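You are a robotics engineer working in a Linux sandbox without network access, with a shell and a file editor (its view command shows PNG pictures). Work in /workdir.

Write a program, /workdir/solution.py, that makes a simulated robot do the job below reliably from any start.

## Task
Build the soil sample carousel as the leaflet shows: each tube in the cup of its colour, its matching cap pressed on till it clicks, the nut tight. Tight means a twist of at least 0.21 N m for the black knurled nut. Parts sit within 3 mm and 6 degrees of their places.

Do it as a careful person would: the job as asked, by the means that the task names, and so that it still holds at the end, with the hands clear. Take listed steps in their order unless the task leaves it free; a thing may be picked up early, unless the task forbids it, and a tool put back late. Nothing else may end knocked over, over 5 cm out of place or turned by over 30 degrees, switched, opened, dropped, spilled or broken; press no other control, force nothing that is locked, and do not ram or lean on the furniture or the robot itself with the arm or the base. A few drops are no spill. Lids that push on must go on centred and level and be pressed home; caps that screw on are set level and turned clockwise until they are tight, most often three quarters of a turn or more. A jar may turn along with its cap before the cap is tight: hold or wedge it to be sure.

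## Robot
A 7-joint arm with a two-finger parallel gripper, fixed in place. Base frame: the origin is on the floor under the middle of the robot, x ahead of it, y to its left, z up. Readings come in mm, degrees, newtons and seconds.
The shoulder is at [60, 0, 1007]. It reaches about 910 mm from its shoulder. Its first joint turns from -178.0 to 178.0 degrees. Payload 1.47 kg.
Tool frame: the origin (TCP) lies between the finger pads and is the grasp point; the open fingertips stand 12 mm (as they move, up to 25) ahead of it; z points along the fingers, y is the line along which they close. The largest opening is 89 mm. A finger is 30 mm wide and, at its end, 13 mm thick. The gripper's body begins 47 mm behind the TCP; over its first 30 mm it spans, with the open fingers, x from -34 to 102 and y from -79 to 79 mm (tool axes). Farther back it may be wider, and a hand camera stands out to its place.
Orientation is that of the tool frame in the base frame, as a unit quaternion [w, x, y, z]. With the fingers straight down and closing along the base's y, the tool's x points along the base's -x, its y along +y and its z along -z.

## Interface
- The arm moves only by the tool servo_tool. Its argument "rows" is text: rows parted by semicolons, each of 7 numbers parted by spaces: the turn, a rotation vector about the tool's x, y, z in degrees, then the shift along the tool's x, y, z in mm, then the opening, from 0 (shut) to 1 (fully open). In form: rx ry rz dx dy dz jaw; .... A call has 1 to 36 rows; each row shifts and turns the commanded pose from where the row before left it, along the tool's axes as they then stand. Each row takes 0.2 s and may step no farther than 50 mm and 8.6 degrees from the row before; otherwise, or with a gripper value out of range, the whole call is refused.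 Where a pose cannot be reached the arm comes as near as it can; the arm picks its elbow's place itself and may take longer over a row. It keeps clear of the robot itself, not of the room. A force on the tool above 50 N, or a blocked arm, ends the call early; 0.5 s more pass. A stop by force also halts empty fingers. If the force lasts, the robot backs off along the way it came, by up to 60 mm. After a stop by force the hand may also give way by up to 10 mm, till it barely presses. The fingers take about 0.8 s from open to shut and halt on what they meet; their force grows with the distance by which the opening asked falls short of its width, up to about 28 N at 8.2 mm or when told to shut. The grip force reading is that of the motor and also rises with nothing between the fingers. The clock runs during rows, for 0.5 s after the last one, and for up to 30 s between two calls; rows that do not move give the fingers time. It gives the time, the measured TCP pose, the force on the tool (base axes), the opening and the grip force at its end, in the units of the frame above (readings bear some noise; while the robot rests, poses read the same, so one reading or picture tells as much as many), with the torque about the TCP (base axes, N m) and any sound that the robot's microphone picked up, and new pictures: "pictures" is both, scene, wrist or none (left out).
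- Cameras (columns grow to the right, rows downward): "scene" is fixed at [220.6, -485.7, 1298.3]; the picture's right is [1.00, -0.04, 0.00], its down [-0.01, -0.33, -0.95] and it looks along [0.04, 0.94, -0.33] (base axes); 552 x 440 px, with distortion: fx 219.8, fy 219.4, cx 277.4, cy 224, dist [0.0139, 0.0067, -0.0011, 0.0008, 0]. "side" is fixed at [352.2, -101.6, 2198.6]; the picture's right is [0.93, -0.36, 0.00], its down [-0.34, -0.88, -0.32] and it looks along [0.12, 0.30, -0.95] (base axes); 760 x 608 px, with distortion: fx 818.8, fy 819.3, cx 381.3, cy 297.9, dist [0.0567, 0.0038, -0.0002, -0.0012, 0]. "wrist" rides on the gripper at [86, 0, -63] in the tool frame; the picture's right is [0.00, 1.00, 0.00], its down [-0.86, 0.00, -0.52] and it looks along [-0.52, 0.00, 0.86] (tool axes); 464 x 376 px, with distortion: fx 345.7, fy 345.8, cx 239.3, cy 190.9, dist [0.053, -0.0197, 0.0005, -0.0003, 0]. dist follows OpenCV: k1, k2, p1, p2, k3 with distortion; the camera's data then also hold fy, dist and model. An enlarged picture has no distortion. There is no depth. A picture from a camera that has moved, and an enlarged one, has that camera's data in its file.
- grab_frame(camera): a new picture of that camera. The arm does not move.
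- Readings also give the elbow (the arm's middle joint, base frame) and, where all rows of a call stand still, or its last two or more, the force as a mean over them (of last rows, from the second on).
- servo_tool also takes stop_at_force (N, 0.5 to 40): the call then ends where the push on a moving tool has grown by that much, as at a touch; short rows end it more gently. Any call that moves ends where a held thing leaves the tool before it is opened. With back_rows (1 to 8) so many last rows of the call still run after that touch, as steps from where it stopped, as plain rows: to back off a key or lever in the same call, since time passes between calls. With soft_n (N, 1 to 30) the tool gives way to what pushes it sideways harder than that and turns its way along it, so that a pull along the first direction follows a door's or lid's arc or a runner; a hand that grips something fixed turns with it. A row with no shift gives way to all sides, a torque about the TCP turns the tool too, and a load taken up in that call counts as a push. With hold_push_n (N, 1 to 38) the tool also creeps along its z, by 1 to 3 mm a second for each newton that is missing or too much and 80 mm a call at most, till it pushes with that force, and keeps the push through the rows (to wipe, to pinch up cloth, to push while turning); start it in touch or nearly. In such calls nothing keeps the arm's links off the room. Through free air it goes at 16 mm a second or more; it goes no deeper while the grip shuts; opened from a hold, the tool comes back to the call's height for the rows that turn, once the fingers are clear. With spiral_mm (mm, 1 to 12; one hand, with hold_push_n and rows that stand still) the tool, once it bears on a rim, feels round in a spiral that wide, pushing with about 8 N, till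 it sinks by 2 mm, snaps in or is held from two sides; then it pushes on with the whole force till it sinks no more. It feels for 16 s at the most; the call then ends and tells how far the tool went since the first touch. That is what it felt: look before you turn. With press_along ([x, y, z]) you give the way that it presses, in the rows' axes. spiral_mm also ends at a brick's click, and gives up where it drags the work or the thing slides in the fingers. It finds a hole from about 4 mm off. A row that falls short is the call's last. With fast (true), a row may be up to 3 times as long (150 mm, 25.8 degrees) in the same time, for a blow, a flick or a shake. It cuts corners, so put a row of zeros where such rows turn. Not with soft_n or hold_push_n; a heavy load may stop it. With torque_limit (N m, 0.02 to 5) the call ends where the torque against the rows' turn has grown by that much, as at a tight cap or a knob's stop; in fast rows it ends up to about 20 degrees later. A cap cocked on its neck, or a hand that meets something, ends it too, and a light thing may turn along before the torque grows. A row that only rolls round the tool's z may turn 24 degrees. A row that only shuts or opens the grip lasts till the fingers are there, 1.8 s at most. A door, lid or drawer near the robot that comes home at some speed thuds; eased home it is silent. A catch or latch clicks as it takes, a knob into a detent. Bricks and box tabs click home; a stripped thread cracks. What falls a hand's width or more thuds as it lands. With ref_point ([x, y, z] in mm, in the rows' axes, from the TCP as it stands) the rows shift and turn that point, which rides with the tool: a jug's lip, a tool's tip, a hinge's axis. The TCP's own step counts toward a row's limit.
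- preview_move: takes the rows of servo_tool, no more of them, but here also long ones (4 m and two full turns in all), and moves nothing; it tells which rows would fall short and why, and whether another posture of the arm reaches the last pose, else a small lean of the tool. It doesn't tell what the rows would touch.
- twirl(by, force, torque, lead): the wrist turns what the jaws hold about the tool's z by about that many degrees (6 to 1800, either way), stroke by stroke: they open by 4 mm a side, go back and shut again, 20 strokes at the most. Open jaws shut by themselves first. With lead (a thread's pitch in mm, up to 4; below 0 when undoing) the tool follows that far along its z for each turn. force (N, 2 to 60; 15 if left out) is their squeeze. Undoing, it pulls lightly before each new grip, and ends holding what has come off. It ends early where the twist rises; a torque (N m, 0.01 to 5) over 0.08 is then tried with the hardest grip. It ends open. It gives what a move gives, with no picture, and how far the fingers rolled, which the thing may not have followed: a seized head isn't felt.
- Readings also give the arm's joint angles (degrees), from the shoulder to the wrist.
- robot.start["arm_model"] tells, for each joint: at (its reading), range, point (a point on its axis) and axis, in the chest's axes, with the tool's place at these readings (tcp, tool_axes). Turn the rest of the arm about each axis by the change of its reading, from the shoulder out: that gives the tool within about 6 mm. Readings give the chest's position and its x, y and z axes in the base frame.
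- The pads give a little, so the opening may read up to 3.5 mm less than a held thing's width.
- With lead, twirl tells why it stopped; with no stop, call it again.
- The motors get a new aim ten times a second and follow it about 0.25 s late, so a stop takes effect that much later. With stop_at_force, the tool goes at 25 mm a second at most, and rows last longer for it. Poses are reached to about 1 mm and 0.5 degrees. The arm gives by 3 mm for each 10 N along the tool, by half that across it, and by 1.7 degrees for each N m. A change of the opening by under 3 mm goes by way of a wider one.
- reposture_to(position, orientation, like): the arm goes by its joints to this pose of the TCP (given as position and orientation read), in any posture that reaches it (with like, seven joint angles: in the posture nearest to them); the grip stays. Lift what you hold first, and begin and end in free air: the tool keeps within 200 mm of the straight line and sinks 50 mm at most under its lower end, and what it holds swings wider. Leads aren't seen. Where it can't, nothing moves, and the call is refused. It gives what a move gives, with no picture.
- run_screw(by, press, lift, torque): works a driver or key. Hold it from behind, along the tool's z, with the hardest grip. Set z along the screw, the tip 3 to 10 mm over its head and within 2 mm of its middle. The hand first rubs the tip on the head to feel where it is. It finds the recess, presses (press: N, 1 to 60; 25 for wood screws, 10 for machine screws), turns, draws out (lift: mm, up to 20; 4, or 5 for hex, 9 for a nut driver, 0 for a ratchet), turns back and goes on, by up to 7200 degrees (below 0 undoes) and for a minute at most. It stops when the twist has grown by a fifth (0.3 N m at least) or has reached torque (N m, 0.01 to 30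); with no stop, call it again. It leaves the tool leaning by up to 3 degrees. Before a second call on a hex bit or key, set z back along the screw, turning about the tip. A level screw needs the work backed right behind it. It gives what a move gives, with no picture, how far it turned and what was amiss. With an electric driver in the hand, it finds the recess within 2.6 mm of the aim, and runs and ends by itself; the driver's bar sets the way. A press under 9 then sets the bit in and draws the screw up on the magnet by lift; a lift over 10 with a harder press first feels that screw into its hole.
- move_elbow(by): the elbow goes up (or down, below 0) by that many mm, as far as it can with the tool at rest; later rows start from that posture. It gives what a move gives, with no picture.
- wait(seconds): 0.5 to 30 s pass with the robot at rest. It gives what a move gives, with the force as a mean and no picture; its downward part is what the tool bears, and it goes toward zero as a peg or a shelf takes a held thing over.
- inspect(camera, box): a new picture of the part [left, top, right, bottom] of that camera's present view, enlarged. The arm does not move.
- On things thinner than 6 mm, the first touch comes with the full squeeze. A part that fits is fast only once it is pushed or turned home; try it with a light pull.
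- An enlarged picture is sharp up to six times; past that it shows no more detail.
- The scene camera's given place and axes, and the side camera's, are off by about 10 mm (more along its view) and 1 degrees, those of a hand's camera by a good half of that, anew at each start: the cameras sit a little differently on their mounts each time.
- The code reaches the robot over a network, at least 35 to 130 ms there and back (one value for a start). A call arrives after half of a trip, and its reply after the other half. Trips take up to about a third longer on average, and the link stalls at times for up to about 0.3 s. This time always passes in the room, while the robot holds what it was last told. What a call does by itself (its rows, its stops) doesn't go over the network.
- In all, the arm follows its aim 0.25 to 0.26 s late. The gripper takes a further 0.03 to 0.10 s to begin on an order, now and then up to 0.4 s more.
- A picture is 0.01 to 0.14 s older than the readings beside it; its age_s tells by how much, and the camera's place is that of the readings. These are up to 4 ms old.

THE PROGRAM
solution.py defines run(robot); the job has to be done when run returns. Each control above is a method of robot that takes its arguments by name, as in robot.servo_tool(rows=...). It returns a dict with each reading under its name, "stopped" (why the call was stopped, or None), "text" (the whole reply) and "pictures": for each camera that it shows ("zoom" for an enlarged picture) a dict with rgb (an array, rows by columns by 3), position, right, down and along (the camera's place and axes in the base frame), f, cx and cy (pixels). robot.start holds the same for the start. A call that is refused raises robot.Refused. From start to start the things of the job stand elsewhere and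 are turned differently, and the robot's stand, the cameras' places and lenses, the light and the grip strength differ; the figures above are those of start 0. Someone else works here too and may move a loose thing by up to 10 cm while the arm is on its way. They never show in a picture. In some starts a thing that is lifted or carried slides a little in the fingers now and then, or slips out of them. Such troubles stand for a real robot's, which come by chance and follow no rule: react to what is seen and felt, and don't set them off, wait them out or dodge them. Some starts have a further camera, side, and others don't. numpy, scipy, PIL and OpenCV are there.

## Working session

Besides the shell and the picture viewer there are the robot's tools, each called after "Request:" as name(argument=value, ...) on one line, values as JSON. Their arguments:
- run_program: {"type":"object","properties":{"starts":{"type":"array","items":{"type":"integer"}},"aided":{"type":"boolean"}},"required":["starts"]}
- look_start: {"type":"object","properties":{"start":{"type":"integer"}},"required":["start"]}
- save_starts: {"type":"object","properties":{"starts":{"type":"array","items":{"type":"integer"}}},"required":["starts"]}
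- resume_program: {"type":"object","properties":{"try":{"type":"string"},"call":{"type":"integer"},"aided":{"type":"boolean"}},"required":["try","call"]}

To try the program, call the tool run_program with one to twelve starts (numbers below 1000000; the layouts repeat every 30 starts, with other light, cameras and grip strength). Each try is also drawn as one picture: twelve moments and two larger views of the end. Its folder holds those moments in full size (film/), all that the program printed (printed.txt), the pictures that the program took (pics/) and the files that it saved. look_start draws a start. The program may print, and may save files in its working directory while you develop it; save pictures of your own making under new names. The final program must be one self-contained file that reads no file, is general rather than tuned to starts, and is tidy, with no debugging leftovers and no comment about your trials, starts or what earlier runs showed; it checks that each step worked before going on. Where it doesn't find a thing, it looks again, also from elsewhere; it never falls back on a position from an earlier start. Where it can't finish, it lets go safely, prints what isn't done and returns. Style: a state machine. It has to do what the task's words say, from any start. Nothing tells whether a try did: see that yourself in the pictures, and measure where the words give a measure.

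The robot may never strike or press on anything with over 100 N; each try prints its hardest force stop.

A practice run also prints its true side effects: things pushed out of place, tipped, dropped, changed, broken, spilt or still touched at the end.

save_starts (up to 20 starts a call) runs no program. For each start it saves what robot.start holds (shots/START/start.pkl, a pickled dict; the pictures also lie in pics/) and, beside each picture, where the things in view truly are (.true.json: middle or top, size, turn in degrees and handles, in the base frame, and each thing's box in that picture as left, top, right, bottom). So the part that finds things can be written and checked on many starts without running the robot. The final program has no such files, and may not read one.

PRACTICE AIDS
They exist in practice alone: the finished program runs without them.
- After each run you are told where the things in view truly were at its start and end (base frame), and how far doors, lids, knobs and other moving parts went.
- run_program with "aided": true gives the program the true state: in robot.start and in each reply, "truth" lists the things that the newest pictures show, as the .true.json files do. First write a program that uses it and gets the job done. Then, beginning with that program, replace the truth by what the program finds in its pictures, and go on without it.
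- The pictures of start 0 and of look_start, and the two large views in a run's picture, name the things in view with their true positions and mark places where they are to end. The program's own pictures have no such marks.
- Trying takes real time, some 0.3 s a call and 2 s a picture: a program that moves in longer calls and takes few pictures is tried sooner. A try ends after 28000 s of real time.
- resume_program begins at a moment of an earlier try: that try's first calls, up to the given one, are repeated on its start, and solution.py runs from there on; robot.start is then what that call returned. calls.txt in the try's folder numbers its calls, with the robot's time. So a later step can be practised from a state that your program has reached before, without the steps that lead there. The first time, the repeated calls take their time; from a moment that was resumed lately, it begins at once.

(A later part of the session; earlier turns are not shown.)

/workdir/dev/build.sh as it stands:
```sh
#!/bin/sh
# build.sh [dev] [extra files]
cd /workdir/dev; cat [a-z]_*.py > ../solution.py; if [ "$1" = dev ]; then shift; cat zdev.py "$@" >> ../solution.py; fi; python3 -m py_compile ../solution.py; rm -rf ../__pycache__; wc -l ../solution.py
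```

View /workdir/pics/t.png

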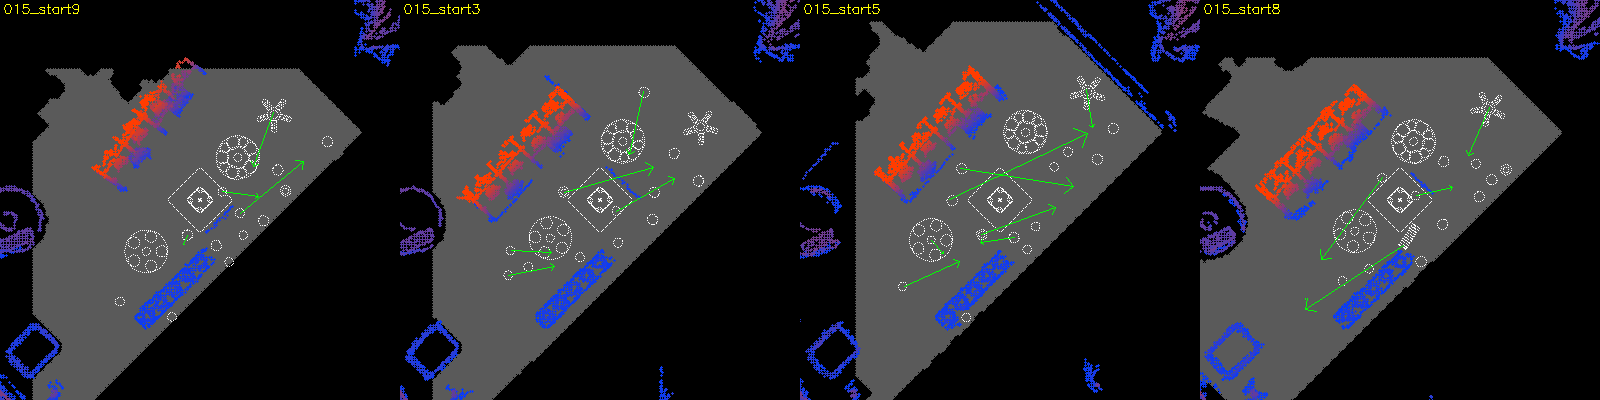

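```bash
cd /workdir && wc -l dev/*.py solution.py && ls runs | tail -30
```

```text
   125 dev/a_geom.py
   138 dev/b_arm.py
    62 dev/bundle.py
   267 dev/c_shapes.py
   391 dev/d_sight.py
   239 dev/e_scene.py
    15 dev/ed.py
   328 dev/f_plan.py
   475 dev/g_job.py
    73 dev/meas.py
    46 dev/meas2.py
    76 dev/mini.py
    53 dev/off.py
    10 dev/sheet.py
    10 dev/t.py
    19 dev/t1.py
    11 dev/t2.py
    19 dev/tfind.py
    28 dev/tplan.py
    34 dev/tstock.py
    32 dev/x1.py
   101 dev/zdev.py
  2064 solution.py
  4616 total
008_start0
009_start0
010_start0
011_start0
012_start0
012_start11
013_start1
013_start12
013_start13
013_start15
013_start16
013_start18
013_start2
013_start3
013_start6
013_start8
013_start9
014_start0
015_start1
015_start10
015_start11
015_start12
015_start2
015_start3
015_start4
015_start5
015_start6
015_start7
015_start8
015_start9
```

```bash
cd /workdir && cat dev/g_job.py
```

```text
# ---------------------------------------------------------------------------------------------
# The job
# ---------------------------------------------------------------------------------------------

NUT_TWIST = 0.27        # N m, a safe way above the 0.21 that is asked for
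THREAD_PITCH = 1.25
THREAD_LENGTH = 8.0
MOST_SETBACKS = 40
MOST_TRIPS = 15         # to one part
MOST_SWEEPS = 7

# Arcs of views: azimuths, the camera's distance and height from the shoulder, heading, tilt.
SWEEPS = [[(range(-65, 100, 20), 500, 180, 100, -5), (range(100, -51, -25), 600, 275, 180, -50)],
          [(range(125, -50, -20), 540, 180, 265, -5), (range(-75, 130, 25), 400, 190, 180, -31)]]

# Views of the base: heading against its azimuth, tilt, and the TCP's height over the spindle.
CALIBRATION = [(45, 0, 60), (70, 20, 90), (110, -30, 80), (135, 0, 60), (180, -38, 90), (180, 15, 150),
               (225, 0, 60), (250, -30, 130), (290, 20, 90), (315, 0, 60)]


class State(Enum):
    SURVEY = auto()
    CALIBRATE = auto()
    TAKE_STOCK = auto()
    CHOOSE = auto()
    SEARCH = auto()
    APPROACH = auto()
    GRASP = auto()
    SET_DOWN = auto()
    CARRY = auto()
    ALIGN = auto()
    INSERT = auto()
    TIGHTEN = auto()
    RELEASE = auto()
    CHECK = auto()
    RECOVER = auto()
    FINISH = auto()
    ABANDON = auto()
    END = auto()


class Job:
    """Each state is the method of its name, and gives the next state."""

    def __init__(self, robot):
        self.robot, self.arm = robot, Arm(robot)
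        self.camera = Camera(robot.start["pictures"]["wrist"], self.arm.measured)
        self.scene = Scene(self.arm.shoulder)
        self.planner = Planner(self.arm, self.scene)
        self.sweeps, self.views, self.depths = 0, [], []
        self.calibrated, self.setbacks = False, 0
        self.part = self.errand = self.berth = None
        self.holding = False

    def run(self):
        state = State.SURVEY
        while state is not State.END:
            try:
                state = getattr(self, state.name.lower())()
            except (Trouble, self.robot.Refused) as trouble:
                print(f"{state.name.lower()}: {trouble}")
                state = State.RECOVER
            except GiveUp as reason:
                print(f"giving up: {reason}")
                state = State.ABANDON

    # -- helpers ----------------------------------------------------------------------------

    def look(self):
        self.arm.settle()
        picture = self.robot.inspect(camera="wrist", box=self.camera.box)["pictures"]["zoom"]
        return View(picture, self.camera, self.arm.measured, self.arm.opening)

    def cloud(self):
        return np.vstack([apply(view.pose, points) for view, points in self.depths])

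    def gripping(self):
        return self.arm.jaw == 0 and -5 < self.arm.opening - self.part.shape.grip_width < 3

    def loosen(self):
        self.arm.set_opening(self.part.shape.grip_width + GRIP_PLAY)
        self.holding = False

    def ensure(self, arrived=True):
        """After a move: the load has to be there still, and the hand where it was sent."""
        if self.holding and not self.gripping():
            self.holding = False
            self.part.lose(self.arm.measured[:3, 3])
            raise Trouble(f"the {self.part.name} slipped out of the fingers")
        if not arrived:
            raise Trouble(f"a move ended early ({self.arm.reply['stopped']})")

    def travel(self, goal):
        load = (self.part, self.errand.hold) if self.holding else ()
        across, down = self.planner.route(goal, self.arm.opening, *load)
        arrived = self.arm.follow(across)
        if not arrived and "force" in (self.arm.reply["stopped"] or ""):
            self.planner.headroom = 44.0
        self.ensure(arrived)
        self.arm.swing(across[-1])
        self.ensure()
        if norm(down[-1] - across[-1]) > 0.01:
            self.ensure(self.arm.follow(down))

    def rise(self, height):
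        """Goes straight up, as far towards a height as the arm reaches."""
        goals = [raised(self.arm.hand, by) for by in np.linspace(max(height - self.arm.hand[2], 0), 0, 8)]
        self.ensure(self.arm.line(next((goal for goal in goals if self.arm.ease(goal) > -4), goals[-1])))

    def get_clear(self):
        near = norm(self.arm.hand[:2] - self.scene.spindle) < 70
        self.rise(self.scene.table + (SPINDLE_TIP + 100 if near else 170))

    def look_about(self, point, distance, count):
        views = []
        for hand in self.planner.vantages(self.camera, point, distance, count):
            self.travel(hand)
            views.append(self.look())
        return views

    def see_hold(self, view):
        """Fits the part between the fingers, which centre it; False if it does not show there."""
        self.ensure()
        shape, hold = self.part.shape, self.errand.hold
        axis, closing = view.tool[:3, :3] @ hold[:3, 2], view.tool[:3, 1]
        axes = np.stack([np.cross(closing, axis), closing, axis], 1)

        def fit(start, slack, reaches):
            return judge(shape, adjust(shape, view.tool @ start, [view], slack, axes=axes, reaches=reaches), [view])

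        sighting = fit(hold, (1, 0.1, 0.3, 0, 0.5, 2), (1.5, 1, 0.7))
        starts = [hold] if sighting.edges > 0.85 else slid_holds(shape, hold, view)
        slid = max((fit(start, (5, 0.3, 5, 0, 8, 8), (4, 2, 1, 0.7)) for start in starts), key=lambda s: s.edges)
        sighting = slid if slid.edges > sighting.edges + 0.04 else sighting
        if not sighting.good:
            return False
        marked, clearness = turn_to_mark(shape, sighting.pose, [view]) if shape.symmetry > 1 else (None, 0)
        self.errand.hold = np.linalg.inv(view.tool) @ (marked if clearness > 1.5 else sighting.pose)
        return True

    def see_fitted(self, part, views, others):
        """Fits a part about its place on the carousel."""
        guess = part.pose if part.fitted else self.scene.place_of(part)
        slack = (0.4, 0.4, 2, 0, 0, 3) if part.on_spindle else (2, 2, 1.5, 1, 1, 0)
        pose = adjust(part.shape, guess, views, slack, others, reaches=(3, 2, 1, 0.7))
        return judge(part.shape, pose, views, others)

    def nearest_berth(self, heading, place=None):
        hands = self.planner.berths(self.part, self.errand.hold, place)
        return hands[abs(wrap(hands[:, 3] - heading)).argmin()]

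    def height_left(self):
        """How far the held part is above where it is to be let go."""
        return self.arm.measured[2, 3] - self.berth[2]

    # -- states -----------------------------------------------------------------------------

    def survey(self):
        """Takes pairs of pictures all over the table."""
        if self.sweeps == MOST_SWEEPS:
            raise GiveUp("a part cannot be found or taken")
        arm, arcs = self.arm, SWEEPS[self.sweeps % len(SWEEPS)]
        hands = [self.camera.hand_at(arm.shoulder + reach * towards(azimuth) + height * UP, azimuth + heading, tilt)
                 for azimuths, reach, height, heading, tilt in arcs for azimuth in azimuths]
        self.sweeps, self.views, self.depths = self.sweeps + 1, [], []
        arm.set_opening(FULL_OPENING)
        if self.calibrated:
            self.travel(hands[0])
        for hand in hands:
            if arm.swing(hand):
                first = self.look()
                self.ensure(arm.line(np.r_[hand[:3] + 60 * tool_axes(hand)[:, 1], hand[3:]]))
                self.views += [first, self.look()]
                self.depths.append((first, depth_points(*self.views[-2:])))
        if not self.views:
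            raise Trouble("no point of view can be reached")
        return State.TAKE_STOCK if self.calibrated else State.CALIBRATE

    def calibrate(self):
        """Finds the base, and looks at it from all sides to learn how the camera sits."""
        scene, mount = self.scene, self.camera.mount
        scene.find_base(self.views[::2], self.cloud())
        if scene.base.pose is None:
            return State.SURVEY
        scene.map_clutter(self.cloud())
        tip, views = apply(scene.base.pose, SPINDLE_TIP * UP), []
        for heading, tilt, height in CALIBRATION:
            heading += bearing(tip - scene.shoulder)
            hand = self.camera.hand_facing(tip - 70 * UP, (height + 140) / np.cos(np.radians(tilt + 31)), heading, tilt)
            hand = np.r_[tip + height * UP, heading, 0] if tilt == 0 else hand
            if self.arm.ease(hand) > 0 and self.planner.clearance(hand[None], FULL_OPENING, scene.obstacles()) > 30:
                self.travel(hand)
                views.append(self.look())
        sighting = scene.calibrate(views + showing(self.views[::2], scene.base.pose[:3, 3]))
        if sighting.edges < 0.65 or sighting.mark < 0.5:
            print("the base does not show clearly")
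            self.camera.mount = mount
            self.rise(self.arm.shoulder[2] + 120)
            return State.SURVEY
        scene.learn_ground(self.views)
        self.calibrated = True
        return State.TAKE_STOCK

    def take_stock(self):
        """Finds the loose parts, the clutter and the bare table in the survey."""
        scene = self.scene
        scene.review(self.views)
        for part in sorted(scene.loose, key=lambda part: (part.kind == "tube", -part.shape.radius)):
            if part.pose is None:
                scene.find(part, self.views)
                part.searches += 1
        scene.map_clutter(self.cloud())
        scene.map_table(self.views)
        return State.CHOOSE

    def choose(self):
        """Has lost parts sought, those that are not yet needed only twice; then plans an errand."""
        loose = self.scene.loose
        if not loose:
            return State.FINISH
        for self.part in loose:
            if self.part.pose is None and self.part.searches == 0:
                return State.SEARCH
        if any(part.pose is None and (part.searches < 2 or part is loose[0]) for part in loose):
            return State.SURVEY
        self.part = loose[0]
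        place = self.scene.place_of(self.part)
        if self.part.kind not in ("cap", "nut") and seated(self.part.shape, self.part.pose, place):
            self.part.fitted = True
            return State.CHOOSE
        self.errand = self.planner.next_errand()
        if self.errand is None:
            print(f"there is no way to go on with the {self.part.name}")
            for part in loose:
                part.pose = None
            return State.SURVEY
        self.part = self.errand.part
        self.part.trips += 1
        if self.part.trips > MOST_TRIPS:
            raise GiveUp(f"the {self.part.name} has been tried too often")
        return State.APPROACH

    def search(self):
        """Looks about where a part was last, and sees whether its neighbours are still there."""
        scene, part = self.scene, self.part
        self.arm.set_opening(FULL_OPENING)
        near = norm(part.last_seen[:2] - scene.spindle) < 100
        views = self.look_about(np.r_[part.last_seen[:2], scene.table + (70 if near else 20)], 340, 3 + near)
        part.searches = 1
        scene.review(views)
        for lost in scene.loose:
            if lost.pose is None:
                scene.find(lost, views)
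        return State.CHOOSE

    def approach(self):
        """Hovers over the part and sees whether it and its neighbours are still there."""
        errand, part = self.errand, self.part
        hover = raised(errand.pick, HOVER)
        self.travel(np.r_[hover[:4], max(hover[4], -35)])
        self.arm.set_opening(part.shape.grip_width + 40)
        view, before = self.look(), part.pose
        sighting = self.scene.sight(part, before, [view])
        if not sighting.good:
            part.failed_grasps.append(errand.pick)
            part.lose()
            raise Trouble(f"the {part.name} is not where it was")
        part.pose = sighting.pose
        self.scene.review([view])
        turned = abs(wrap(yaw_of(before) - yaw_of(part.pose))) * (part.shape.symmetry > 0)
        if (any(other.pose is None and other.searches == 0 for other in self.scene.loose) or turned > 6
                or norm(part.pose[:3, 3] - before[:3, 3]) > 4 or part.pose[:3, 2] @ before[:3, 2] < 0.997):
            return State.CHOOSE
        errand.pick[:3] += part.shape.middle(part.pose) - part.shape.middle(before)
        return State.GRASP

    def grasp(self):
        """Feels its way down to the part, grips it and lifts it."""
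        arm, errand, part = self.arm, self.errand, self.part
        self.loosen()
        self.ensure(arm.line(raised(errand.pick, HOVER)))
        arm.feel(errand.pick, 4)
        reached = arm.measured[2, 3] < errand.pick[2] + 2.5
        if reached:
            arm.set_opening(0)
        if not self.gripping():
            part.failed_grasps.append(errand.pick)
            part.lose()
            raise Trouble(f"the fingers did not {'close on' if reached else 'get down to'} the {part.name}")
        errand.hold = centred(np.linalg.inv(arm.measured) @ part.pose)
        self.holding = True
        if part.kind in ("cap", "nut") and errand.fitting and self.scene.over_place(part):
            self.berth = self.nearest_berth(errand.pick[3], frame(
                np.r_[part.pose[:2, 3], self.scene.place_of(part)[2, 3]]))
            return State.INSERT
        self.rise(errand.pick[2] + HOVER)
        return State.CARRY if errand.fitting else State.SET_DOWN

    def set_down(self):
        """Puts the part on a free spot of the table."""
        arm, errand, part = self.arm, self.errand, self.part
        errand.fitting = False
        if errand.spot is None and not self.planner.find_spot(errand):
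            raise GiveUp(f"there is no free spot for the {part.name}")
        spot, errand.spot = errand.spot, None
        part.shunned.append((spot, 50))
        self.travel(raised(self.planner.setting_down(errand, spot, [errand.heading])[0], HOVER))
        seen = self.see_hold(self.look())
        hand = self.planner.setting_down(errand, spot, [errand.heading])[0]
        self.ensure(arm.line(raised(hand, HOVER - 10)))
        arm.feel(raised(hand, -4), 3)
        self.ensure()
        if arm.measured[2, 3] > hand[2] + (5 if seen else 25):
            raise Trouble("the spot is not free")
        part.shunned.pop()
        part.pose = levelled(tool_frame(hand) @ errand.hold)
        self.loosen()
        if not seen:
            part.lose()
        self.rise(hand[2] + HOVER)
        return State.CHOOSE

    def carry(self):
        self.berth = self.planner.berth(self.part, self.errand.hold)
        self.travel(raised(self.berth, self.part.entry))
        return State.ALIGN

    def align(self):
        """Sees how the part sits in the fingers and where its place truly is, and lines them up."""
        scene, part, view = self.scene, self.part, self.look()
        if not self.see_hold(view):
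            raise Trouble(f"the {part.name} does not show well between the fingers")
        place = scene.place_of(part)
        if not part.on_spindle:
            socket = scene.socket(part)
            sighting = self.see_fitted(socket, [view], [*scene.others(part, socket),
                                                        (part.shape, view.tool @ self.errand.hold)])
            if sighting.good and seated(socket.shape, sighting.pose, scene.place_of(socket)):
                socket.pose = sighting.pose
            mouth = socket.shape.height * UP if part.kind == "cap" else np.r_[part.seat[:2, 3], 0]
            place[:2, 3] = apply(socket.pose, mouth)[:2]
        planned, self.berth = self.berth, self.nearest_berth(self.berth[3], place)
        if abs(self.berth[4] - planned[4]) > 12 or abs(wrap(self.berth[3] - planned[3])) > 25:
            print(f"the {part.name} has turned in the fingers")
            self.get_clear()
            return State.SET_DOWN
        self.ensure(self.arm.line(raised(self.berth, self.part.entry - (30 if part.kind == "cap" else 8))))
        return State.INSERT

    def insert(self):
        """Lowers the part into its place, feeling for the way in if it catches."""
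        arm, part = self.arm, self.part
        if part.kind == "nut":
            self.berth = raised(self.berth, THREAD_LENGTH)
        lowest = self.scene.table + SPINDLE_TIP - PALM + 4
        bears = not part.on_spindle or self.berth[2] > lowest
        if not bears:
            self.berth[2] = lowest
        arm.heard = ""

        def down():
            self.ensure()
            return self.height_left() < 2.5

        arm.feel(raised(self.berth, -3 * bears), 4)
        if not down():
            arm.press(10 if part.kind == "cap" else 7, spiral_mm=3)
        if not down() and part.shape.symmetry:
            arm.press(6, turns=[1] * 6 + [-1] * 12 + [1] * 6)
        if not down() and "snap" not in arm.heard:
            raise Trouble(f"the {part.name} stops {self.height_left():.0f} mm short of its place")
        if part.kind == "cap":
            arm.feel(raised(arm.hand, -20), 6 if "snap" in arm.heard else 14)
        if not part.on_spindle:
            home = self.nearest_berth(self.berth[3])
            self.ensure(arm.line(np.r_[home[:2], arm.measured[2, 3] + 0.3, arm.hand[3:]]))
        return State.TIGHTEN if part.kind == "nut" else State.RELEASE

    def tighten(self):
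        """Runs the nut down, watching it sink, and then measures the twist that it bears."""
        arm, nut, scene = self.arm, self.part, self.scene
        place, hold = scene.place_of(nut), best_hold(nut.shape, 0, [0])
        height, heading = THREAD_LENGTH, self.berth[3]
        nut.lose(place[:3, 3])
        for turn_of_hand in range(6):
            self.loosen()
            view = self.look()
            pose = adjust(nut.shape, frame(height * UP) @ place, [view], (0.3, 0.3, 4, 0, 0, 0), scene.others())
            before, height = height, pose[2, 3] - place[2, 3]
            if not judge(nut.shape, pose, [view], scene.others()).good:
                raise Trouble("the nut is not on the spindle")
            if turn_of_hand and height > max(before - 0.7, 2):
                raise Trouble("the nut does not run down")
            self.ensure(arm.line(hands_for(hold, place[:3, 3] + max(height, 1.5) * UP, [heading])[0]))
            arm.call("twirl", by=1080, force=15, torque=NUT_TWIST, lead=THREAD_PITCH)
            arm.aim = arm.measured
            if arm.reply["stopped"] and self.twist_borne() > 0.9 * NUT_TWIST:
                return State.RELEASE
        raise Trouble("the nut does not get tight")

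    def twist_borne(self):
        """Turns on by single degrees with the hardest grip, till the twist is reached."""
        arm, twists = self.arm, [0.0, 0.0]
        arm.set_opening(0)
        while self.gripping() and len(twists) < 18 and min(twists[-2:]) < NUT_TWIST:
            arm.run_rows([[0, 0, 1.0, 0, 0, 0]])
            twists.append(arm.reply["wrist_torque"][2])
        arm.aim = arm.measured
        return np.sort(twists)[-2:].mean()

    def release(self):
        self.loosen()
        self.part.lose(self.scene.place_of(self.part)[:3, 3])
        self.rise(self.scene.table + SPINDLE_TIP + 50)
        return State.CHECK

    def check(self):
        """Sees whether the part sits in its place, and the earlier ones still do."""
        scene, part = self.scene, self.part
        place, others = scene.place_of(part), scene.others(part)
        self.arm.set_opening(FULL_OPENING)
        views = [self.look()]
        for again in (True, False):
            sighting = self.see_fitted(part, views, others)
            if sighting.good and seated(part.shape, sighting.pose, place):
                part.pose, part.fitted = sighting.pose, True
                scene.review(views)
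                return State.CHOOSE
            if again:
                views += self.look_about(part.shape.middle(place), 230, 2)
        raise Trouble(f"the {part.name} does not sit in its place")

    def recover(self):
        """Gets clear; a part that is still held is tried again, or set down for a new grip."""
        self.setbacks += 1
        if self.setbacks > MOST_SETBACKS:
            raise GiveUp("too much has gone wrong")
        if self.part is None:
            self.rise(self.arm.shoulder[2] + 120)
            return State.SURVEY
        self.part.failures += 1
        if not self.holding and self.arm.opening < self.part.shape.grip_width + 5:
            self.loosen()
        self.get_clear()
        if not self.holding:
            return State.CHOOSE
        return State.CARRY if self.errand.fitting and self.part.failures % 2 else State.SET_DOWN

    def finish(self):
        self.rise(self.scene.table + 350)
        print("The carousel is built.")
        return State.END

    def abandon(self):
        """Puts down what is held, gets clear and tells what is left to do."""
        for step in (self.get_clear, self.set_down, self.let_go):
            with suppress(Trouble, GiveUp, self.robot.Refused):
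                if self.holding:
                    step()
        if self.calibrated:
            with suppress(Trouble, self.robot.Refused):
                self.rise(self.scene.table + 350)
        print("Not done:", ", ".join(part.name for part in self.scene.loose))
        return State.END

    def let_go(self):
        """Lowers the held part onto whatever is below it."""
        self.arm.feel(raised(self.arm.hand, self.scene.table - self.arm.hand[2]), 3)
        self.loosen()


def run(robot):
    Job(robot).run()
```

```bash
cd /workdir && sh dev/build.sh dev && python -c "import solution" && cat dev/zdev.py && cat dev/an.sh
```

```text
2064 ../solution.py


# ======================= development aids (never part of the final build) =======================
import pickle as _pk, time as _tm, traceback as _tb
_LOG=[]; _JOB=[None]; _T0=_tm.time(); _TRUTH={}
def _short(n): return {'brass collar':'collar','white cup plate':'cup plate','grey guide plate':'guide plate','orange star keeper':'star','black knurled nut':'nut'}.get(n,n.replace(' sample tube',' tube').replace(' tube cap',' cap'))
_F=[None]
def _say(*a):
    if _F[0] is None: _F[0]=open('trace.txt','w')
    print(*a,file=_F[0],flush=True)
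def _r(x,n=1): return np.round(np.asarray(x,float),n).tolist()
def _snapshot(j):
    sc=j.scene; e=j.errand
    return dict(mount=j.camera.mount,ground=j.camera.ground,base=sc.base.pose,parts=[(p.pose if p.pose is None else p.pose.copy(),p.fitted) for p in sc.parts],part=j.part and j.part.name,hold=e and e.hold.copy(),holding=j.holding,clock=j.arm.reply['clock'])
def _look(self):
    self.arm.settle(); r=self.robot.inspect(camera='wrist',box=self.camera.box); pic=r['pictures']['zoom']
    T={_short(t['name']):t for t in r.get('truth') or []}; _TRUTH.clear(); _TRUTH.update(T)
    _LOG.append(dict(state=self.state_name,pic={k:v for k,v in pic.items() if k!='rgb'},png=cv2.imencode('.png',pic['rgb'])[1],tool=self.arm.measured,op=self.arm.opening,truth=T,**_snapshot(self)))
    v=View(pic,self.camera,self.arm.measured,self.arm.opening); v.n=len(_LOG)-1; return v
Job.look=_look
def _wrap_state(name):
    f=getattr(Job,name)
    def g(self):
        self.state_name=name; t=_tm.process_time(); n=len(_LOG); res=None
        try:
            res=f(self); return res
        except Exception as ex:
            res=ex; raise
        finally:
            a=self.arm; e=self.errand; x=''
            if name=='choose' and res==State.APPROACH: x='pick %s m%.1f %s'%(_r(e.pick,0),e.merit,'' if e.spot is None else 'spot %s slant %d h%d'%(_r(e.spot,0),e.slant,e.heading))
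            if name=='calibrate' and self.scene.base.pose is not None: x='base %s %.2f mount %s'%(_r(self.scene.base.pose[:3,3],2),yaw_of(self.scene.base.pose),_r(self.camera.mount[:3,3],2))
            if name in('insert',): x='left %.1f heard %s'%(self.height_left(),a.heard[:40])
            if name=='grasp': x='op %.1f f%.0f'%(a.opening,a.reply['finger_force'])
            if name=='take_stock':
                x='missing %s clutter %d'%([p.name for p in self.scene.parts if p.pose is None],len(self.scene.clutter)); _pk.dump((self.scene.clutter,self.scene.floor_space),open('map.pkl','wb'))
            if name=='check' and self.part.pose is not None: x='off %s yaw %.1f lean %.1f'%(_r(self.part.shape.middle(self.part.pose)-self.part.shape.middle(self.scene.place_of(self.part))),wrap(yaw_of(self.part.pose)-yaw_of(self.scene.base.pose)),lean_of(self.part.pose))
            _say('%4.0f c%d v%d %-9s %-11s cpu%.1f %s%s'%(a.reply['clock'],_CALLS[0],n,name,self.part.name if self.part else '',_tm.process_time()-t,x,'' if isinstance(res,State) else ' !! %r'%res))
    setattr(Job,name,g)
for _s in State:
    if _s is not State.END: _wrap_state(_s.name.lower())
_sight=Scene.sight
def _sight2(self,part,guess,views):
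    s=_sight(self,part,guess,views)
    if _JOB[0].state_name=='approach':
        t=_TRUTH.get(part.name); _say('       sight e%.2f c%.2f n%d mark%.1f moved %s lean %.0f'%(s.edges,s.colour,s.count,s.mark,_r(s.pose[:3,3]-guess[:3,3]),lean_of(s.pose)),'err %s %.0f'%(_r(part.shape.middle(s.pose)-t['centre']),wrap(yaw_of(s.pose)-t['yaw']) if part.shape.symmetry else 0) if t else '')
    return s
Scene.sight=_sight2
_sh=Job.see_hold
def _sh2(self,view):
    h=self.errand.hold; ok=_sh(self,view); g=self.errand.hold; sh=self.part.shape; t=_TRUTH.get(self.part.name); s=judge(sh,view.tool@g,[view])
    _say('       hold ok=%s e%.2f c%.2f d%s rot%s'%(ok,s.edges,s.colour,_r(sh.middle(g)-sh.middle(h),2),_r(Rotation.from_matrix(g[:3,:3]@h[:3,:3].T).as_rotvec(degrees=True))),'err %s tilt %s'%(_r(sh.middle(view.tool@g)-t['centre']),t['tilt']) if t else '')
    return ok
Job.see_hold=_sh2
_sf=Job.see_fitted
def _sf2(self,part,views,others):
    s=_sf(self,part,views,others); _say('       fitted %s e%.2f c%.2f n%d off %s'%(part.name,s.edges,s.colour,s.count,_r(part.shape.middle(s.pose)-part.shape.middle(self.scene.place_of(part))))); return s
Job.see_fitted=_sf2
_cal=Scene.calibrate
def _cal2(self,views):
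    s=_cal(self,views); _say('       cal views %d e%.2f mark %.1f'%(len(views),s.edges,s.mark)); return s
Scene.calibrate=_cal2
_press=Arm.press
def _press2(self,force,*a,**k):
    p=self.measured[:3,3]; l=_JOB[0].height_left(); _press(self,force,*a,**k); _say('       PRESS at left %.1f %s %s went %s: %s'%(l,force,list(k),_r(self.measured[:3,3]-p),(self.reply['stopped'] or '')[:70]))
Arm.press=_press2
_tw=Job.twist_borne
def _tw2(self):
    n=_CALLS[0]; t=_tw(self); _say('       twist %.3f after %d rows'%(t,_CALLS[0]-n-1)); return t
Job.twist_borne=_tw2
_find=Scene.find
def _find2(self,part,views):
    _find(self,part,views); T={}
    for v in views: T.update(_LOG[v.n]['truth'])
    t=T.get(part.name); c=None if part.pose is None else part.shape.middle(part.pose)
    if _JOB[0].state_name!='take_stock' or c is None or (t and (norm(c-t['centre'])>6 or (abs(lean_of(part.pose)-t['tilt'])>10 and part.kind!='collar'))):
        _say('       FIND',part.name,None if c is None else (_r(c,0),round(lean_of(part.pose))),'truth',t and (t['centre'],t['tilt']))
Scene.find=_find2
_lose=Scene.review
def _rev2(self,views):
    a=[p for p in self.parts if p.pose is not None]; _lose(self,views)
    for p in a:
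        if p.pose is None: _say('       REVIEW lost',p.name,_r(p.last_seen,0),'truth',(_TRUTH.get(p.name) or {}).get('centre'))
Scene.review=_rev2
_CALLS=[0]
class _Robot:
    def __init__(s,r): s.r=r; s.start=r.start; s.Refused=r.Refused
    def __getattr__(s,n):
        def f(**k):
            _CALLS[0]+=1; r=getattr(s.r,n)(**k)
            st=r.get('stopped')
            if r.get('heard') and 'snap' not in str(r['heard']): _say('       HEARD',r['heard'])
            if (st and 'as much as was asked' not in st and 'spiral_mm' not in k) or 'out of reach' in r['text']: _say('       STOP',n,(st or r['text'][-200:])[:160],r.get('position'))
            if n=='twirl': _say('       twirl',r.get('fingers rolled'),r['position'],r['wrist_torque'])
            return r
        return f
def run(robot):
    j=_JOB[0]=Job(_Robot(robot))
    try: j.run()
    except Exception: _say(_tb.format_exc()); print(_tb.format_exc()[-900:])
    finally: _pk.dump(dict(log=_LOG,end=_snapshot(j),start={k:v for k,v in robot.start.items() if k!='pictures'},wrist=robot.start['pictures']['wrist']),open('log.pkl','wb')); _say('real %.0f cpu %.0f'%(_tm.time()-_T0,_tm.process_time()))
#!/bin/sh
# an.sh RUNPREFIX [context]: anomalies of the traces
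for d in $(ls -d /workdir/runs/$1* | sort -V); do echo "== $(basename $d) $(tail -1 $d/trace.txt)"; grep -E -B${2:-0} '!!|FIND|REVIEW|PRESS|STOP|HEARD|Traceback|missing \[.[a-z]' $d/trace.txt | grep -v -e 'STOP twirl the twist' -e '^--' | sed -e 's/  */ /g' -e 's/ cpu[0-9.]*//' -e 's/stopped in row [0-9]*: //' | cut -c1-${3:-150}; done
```

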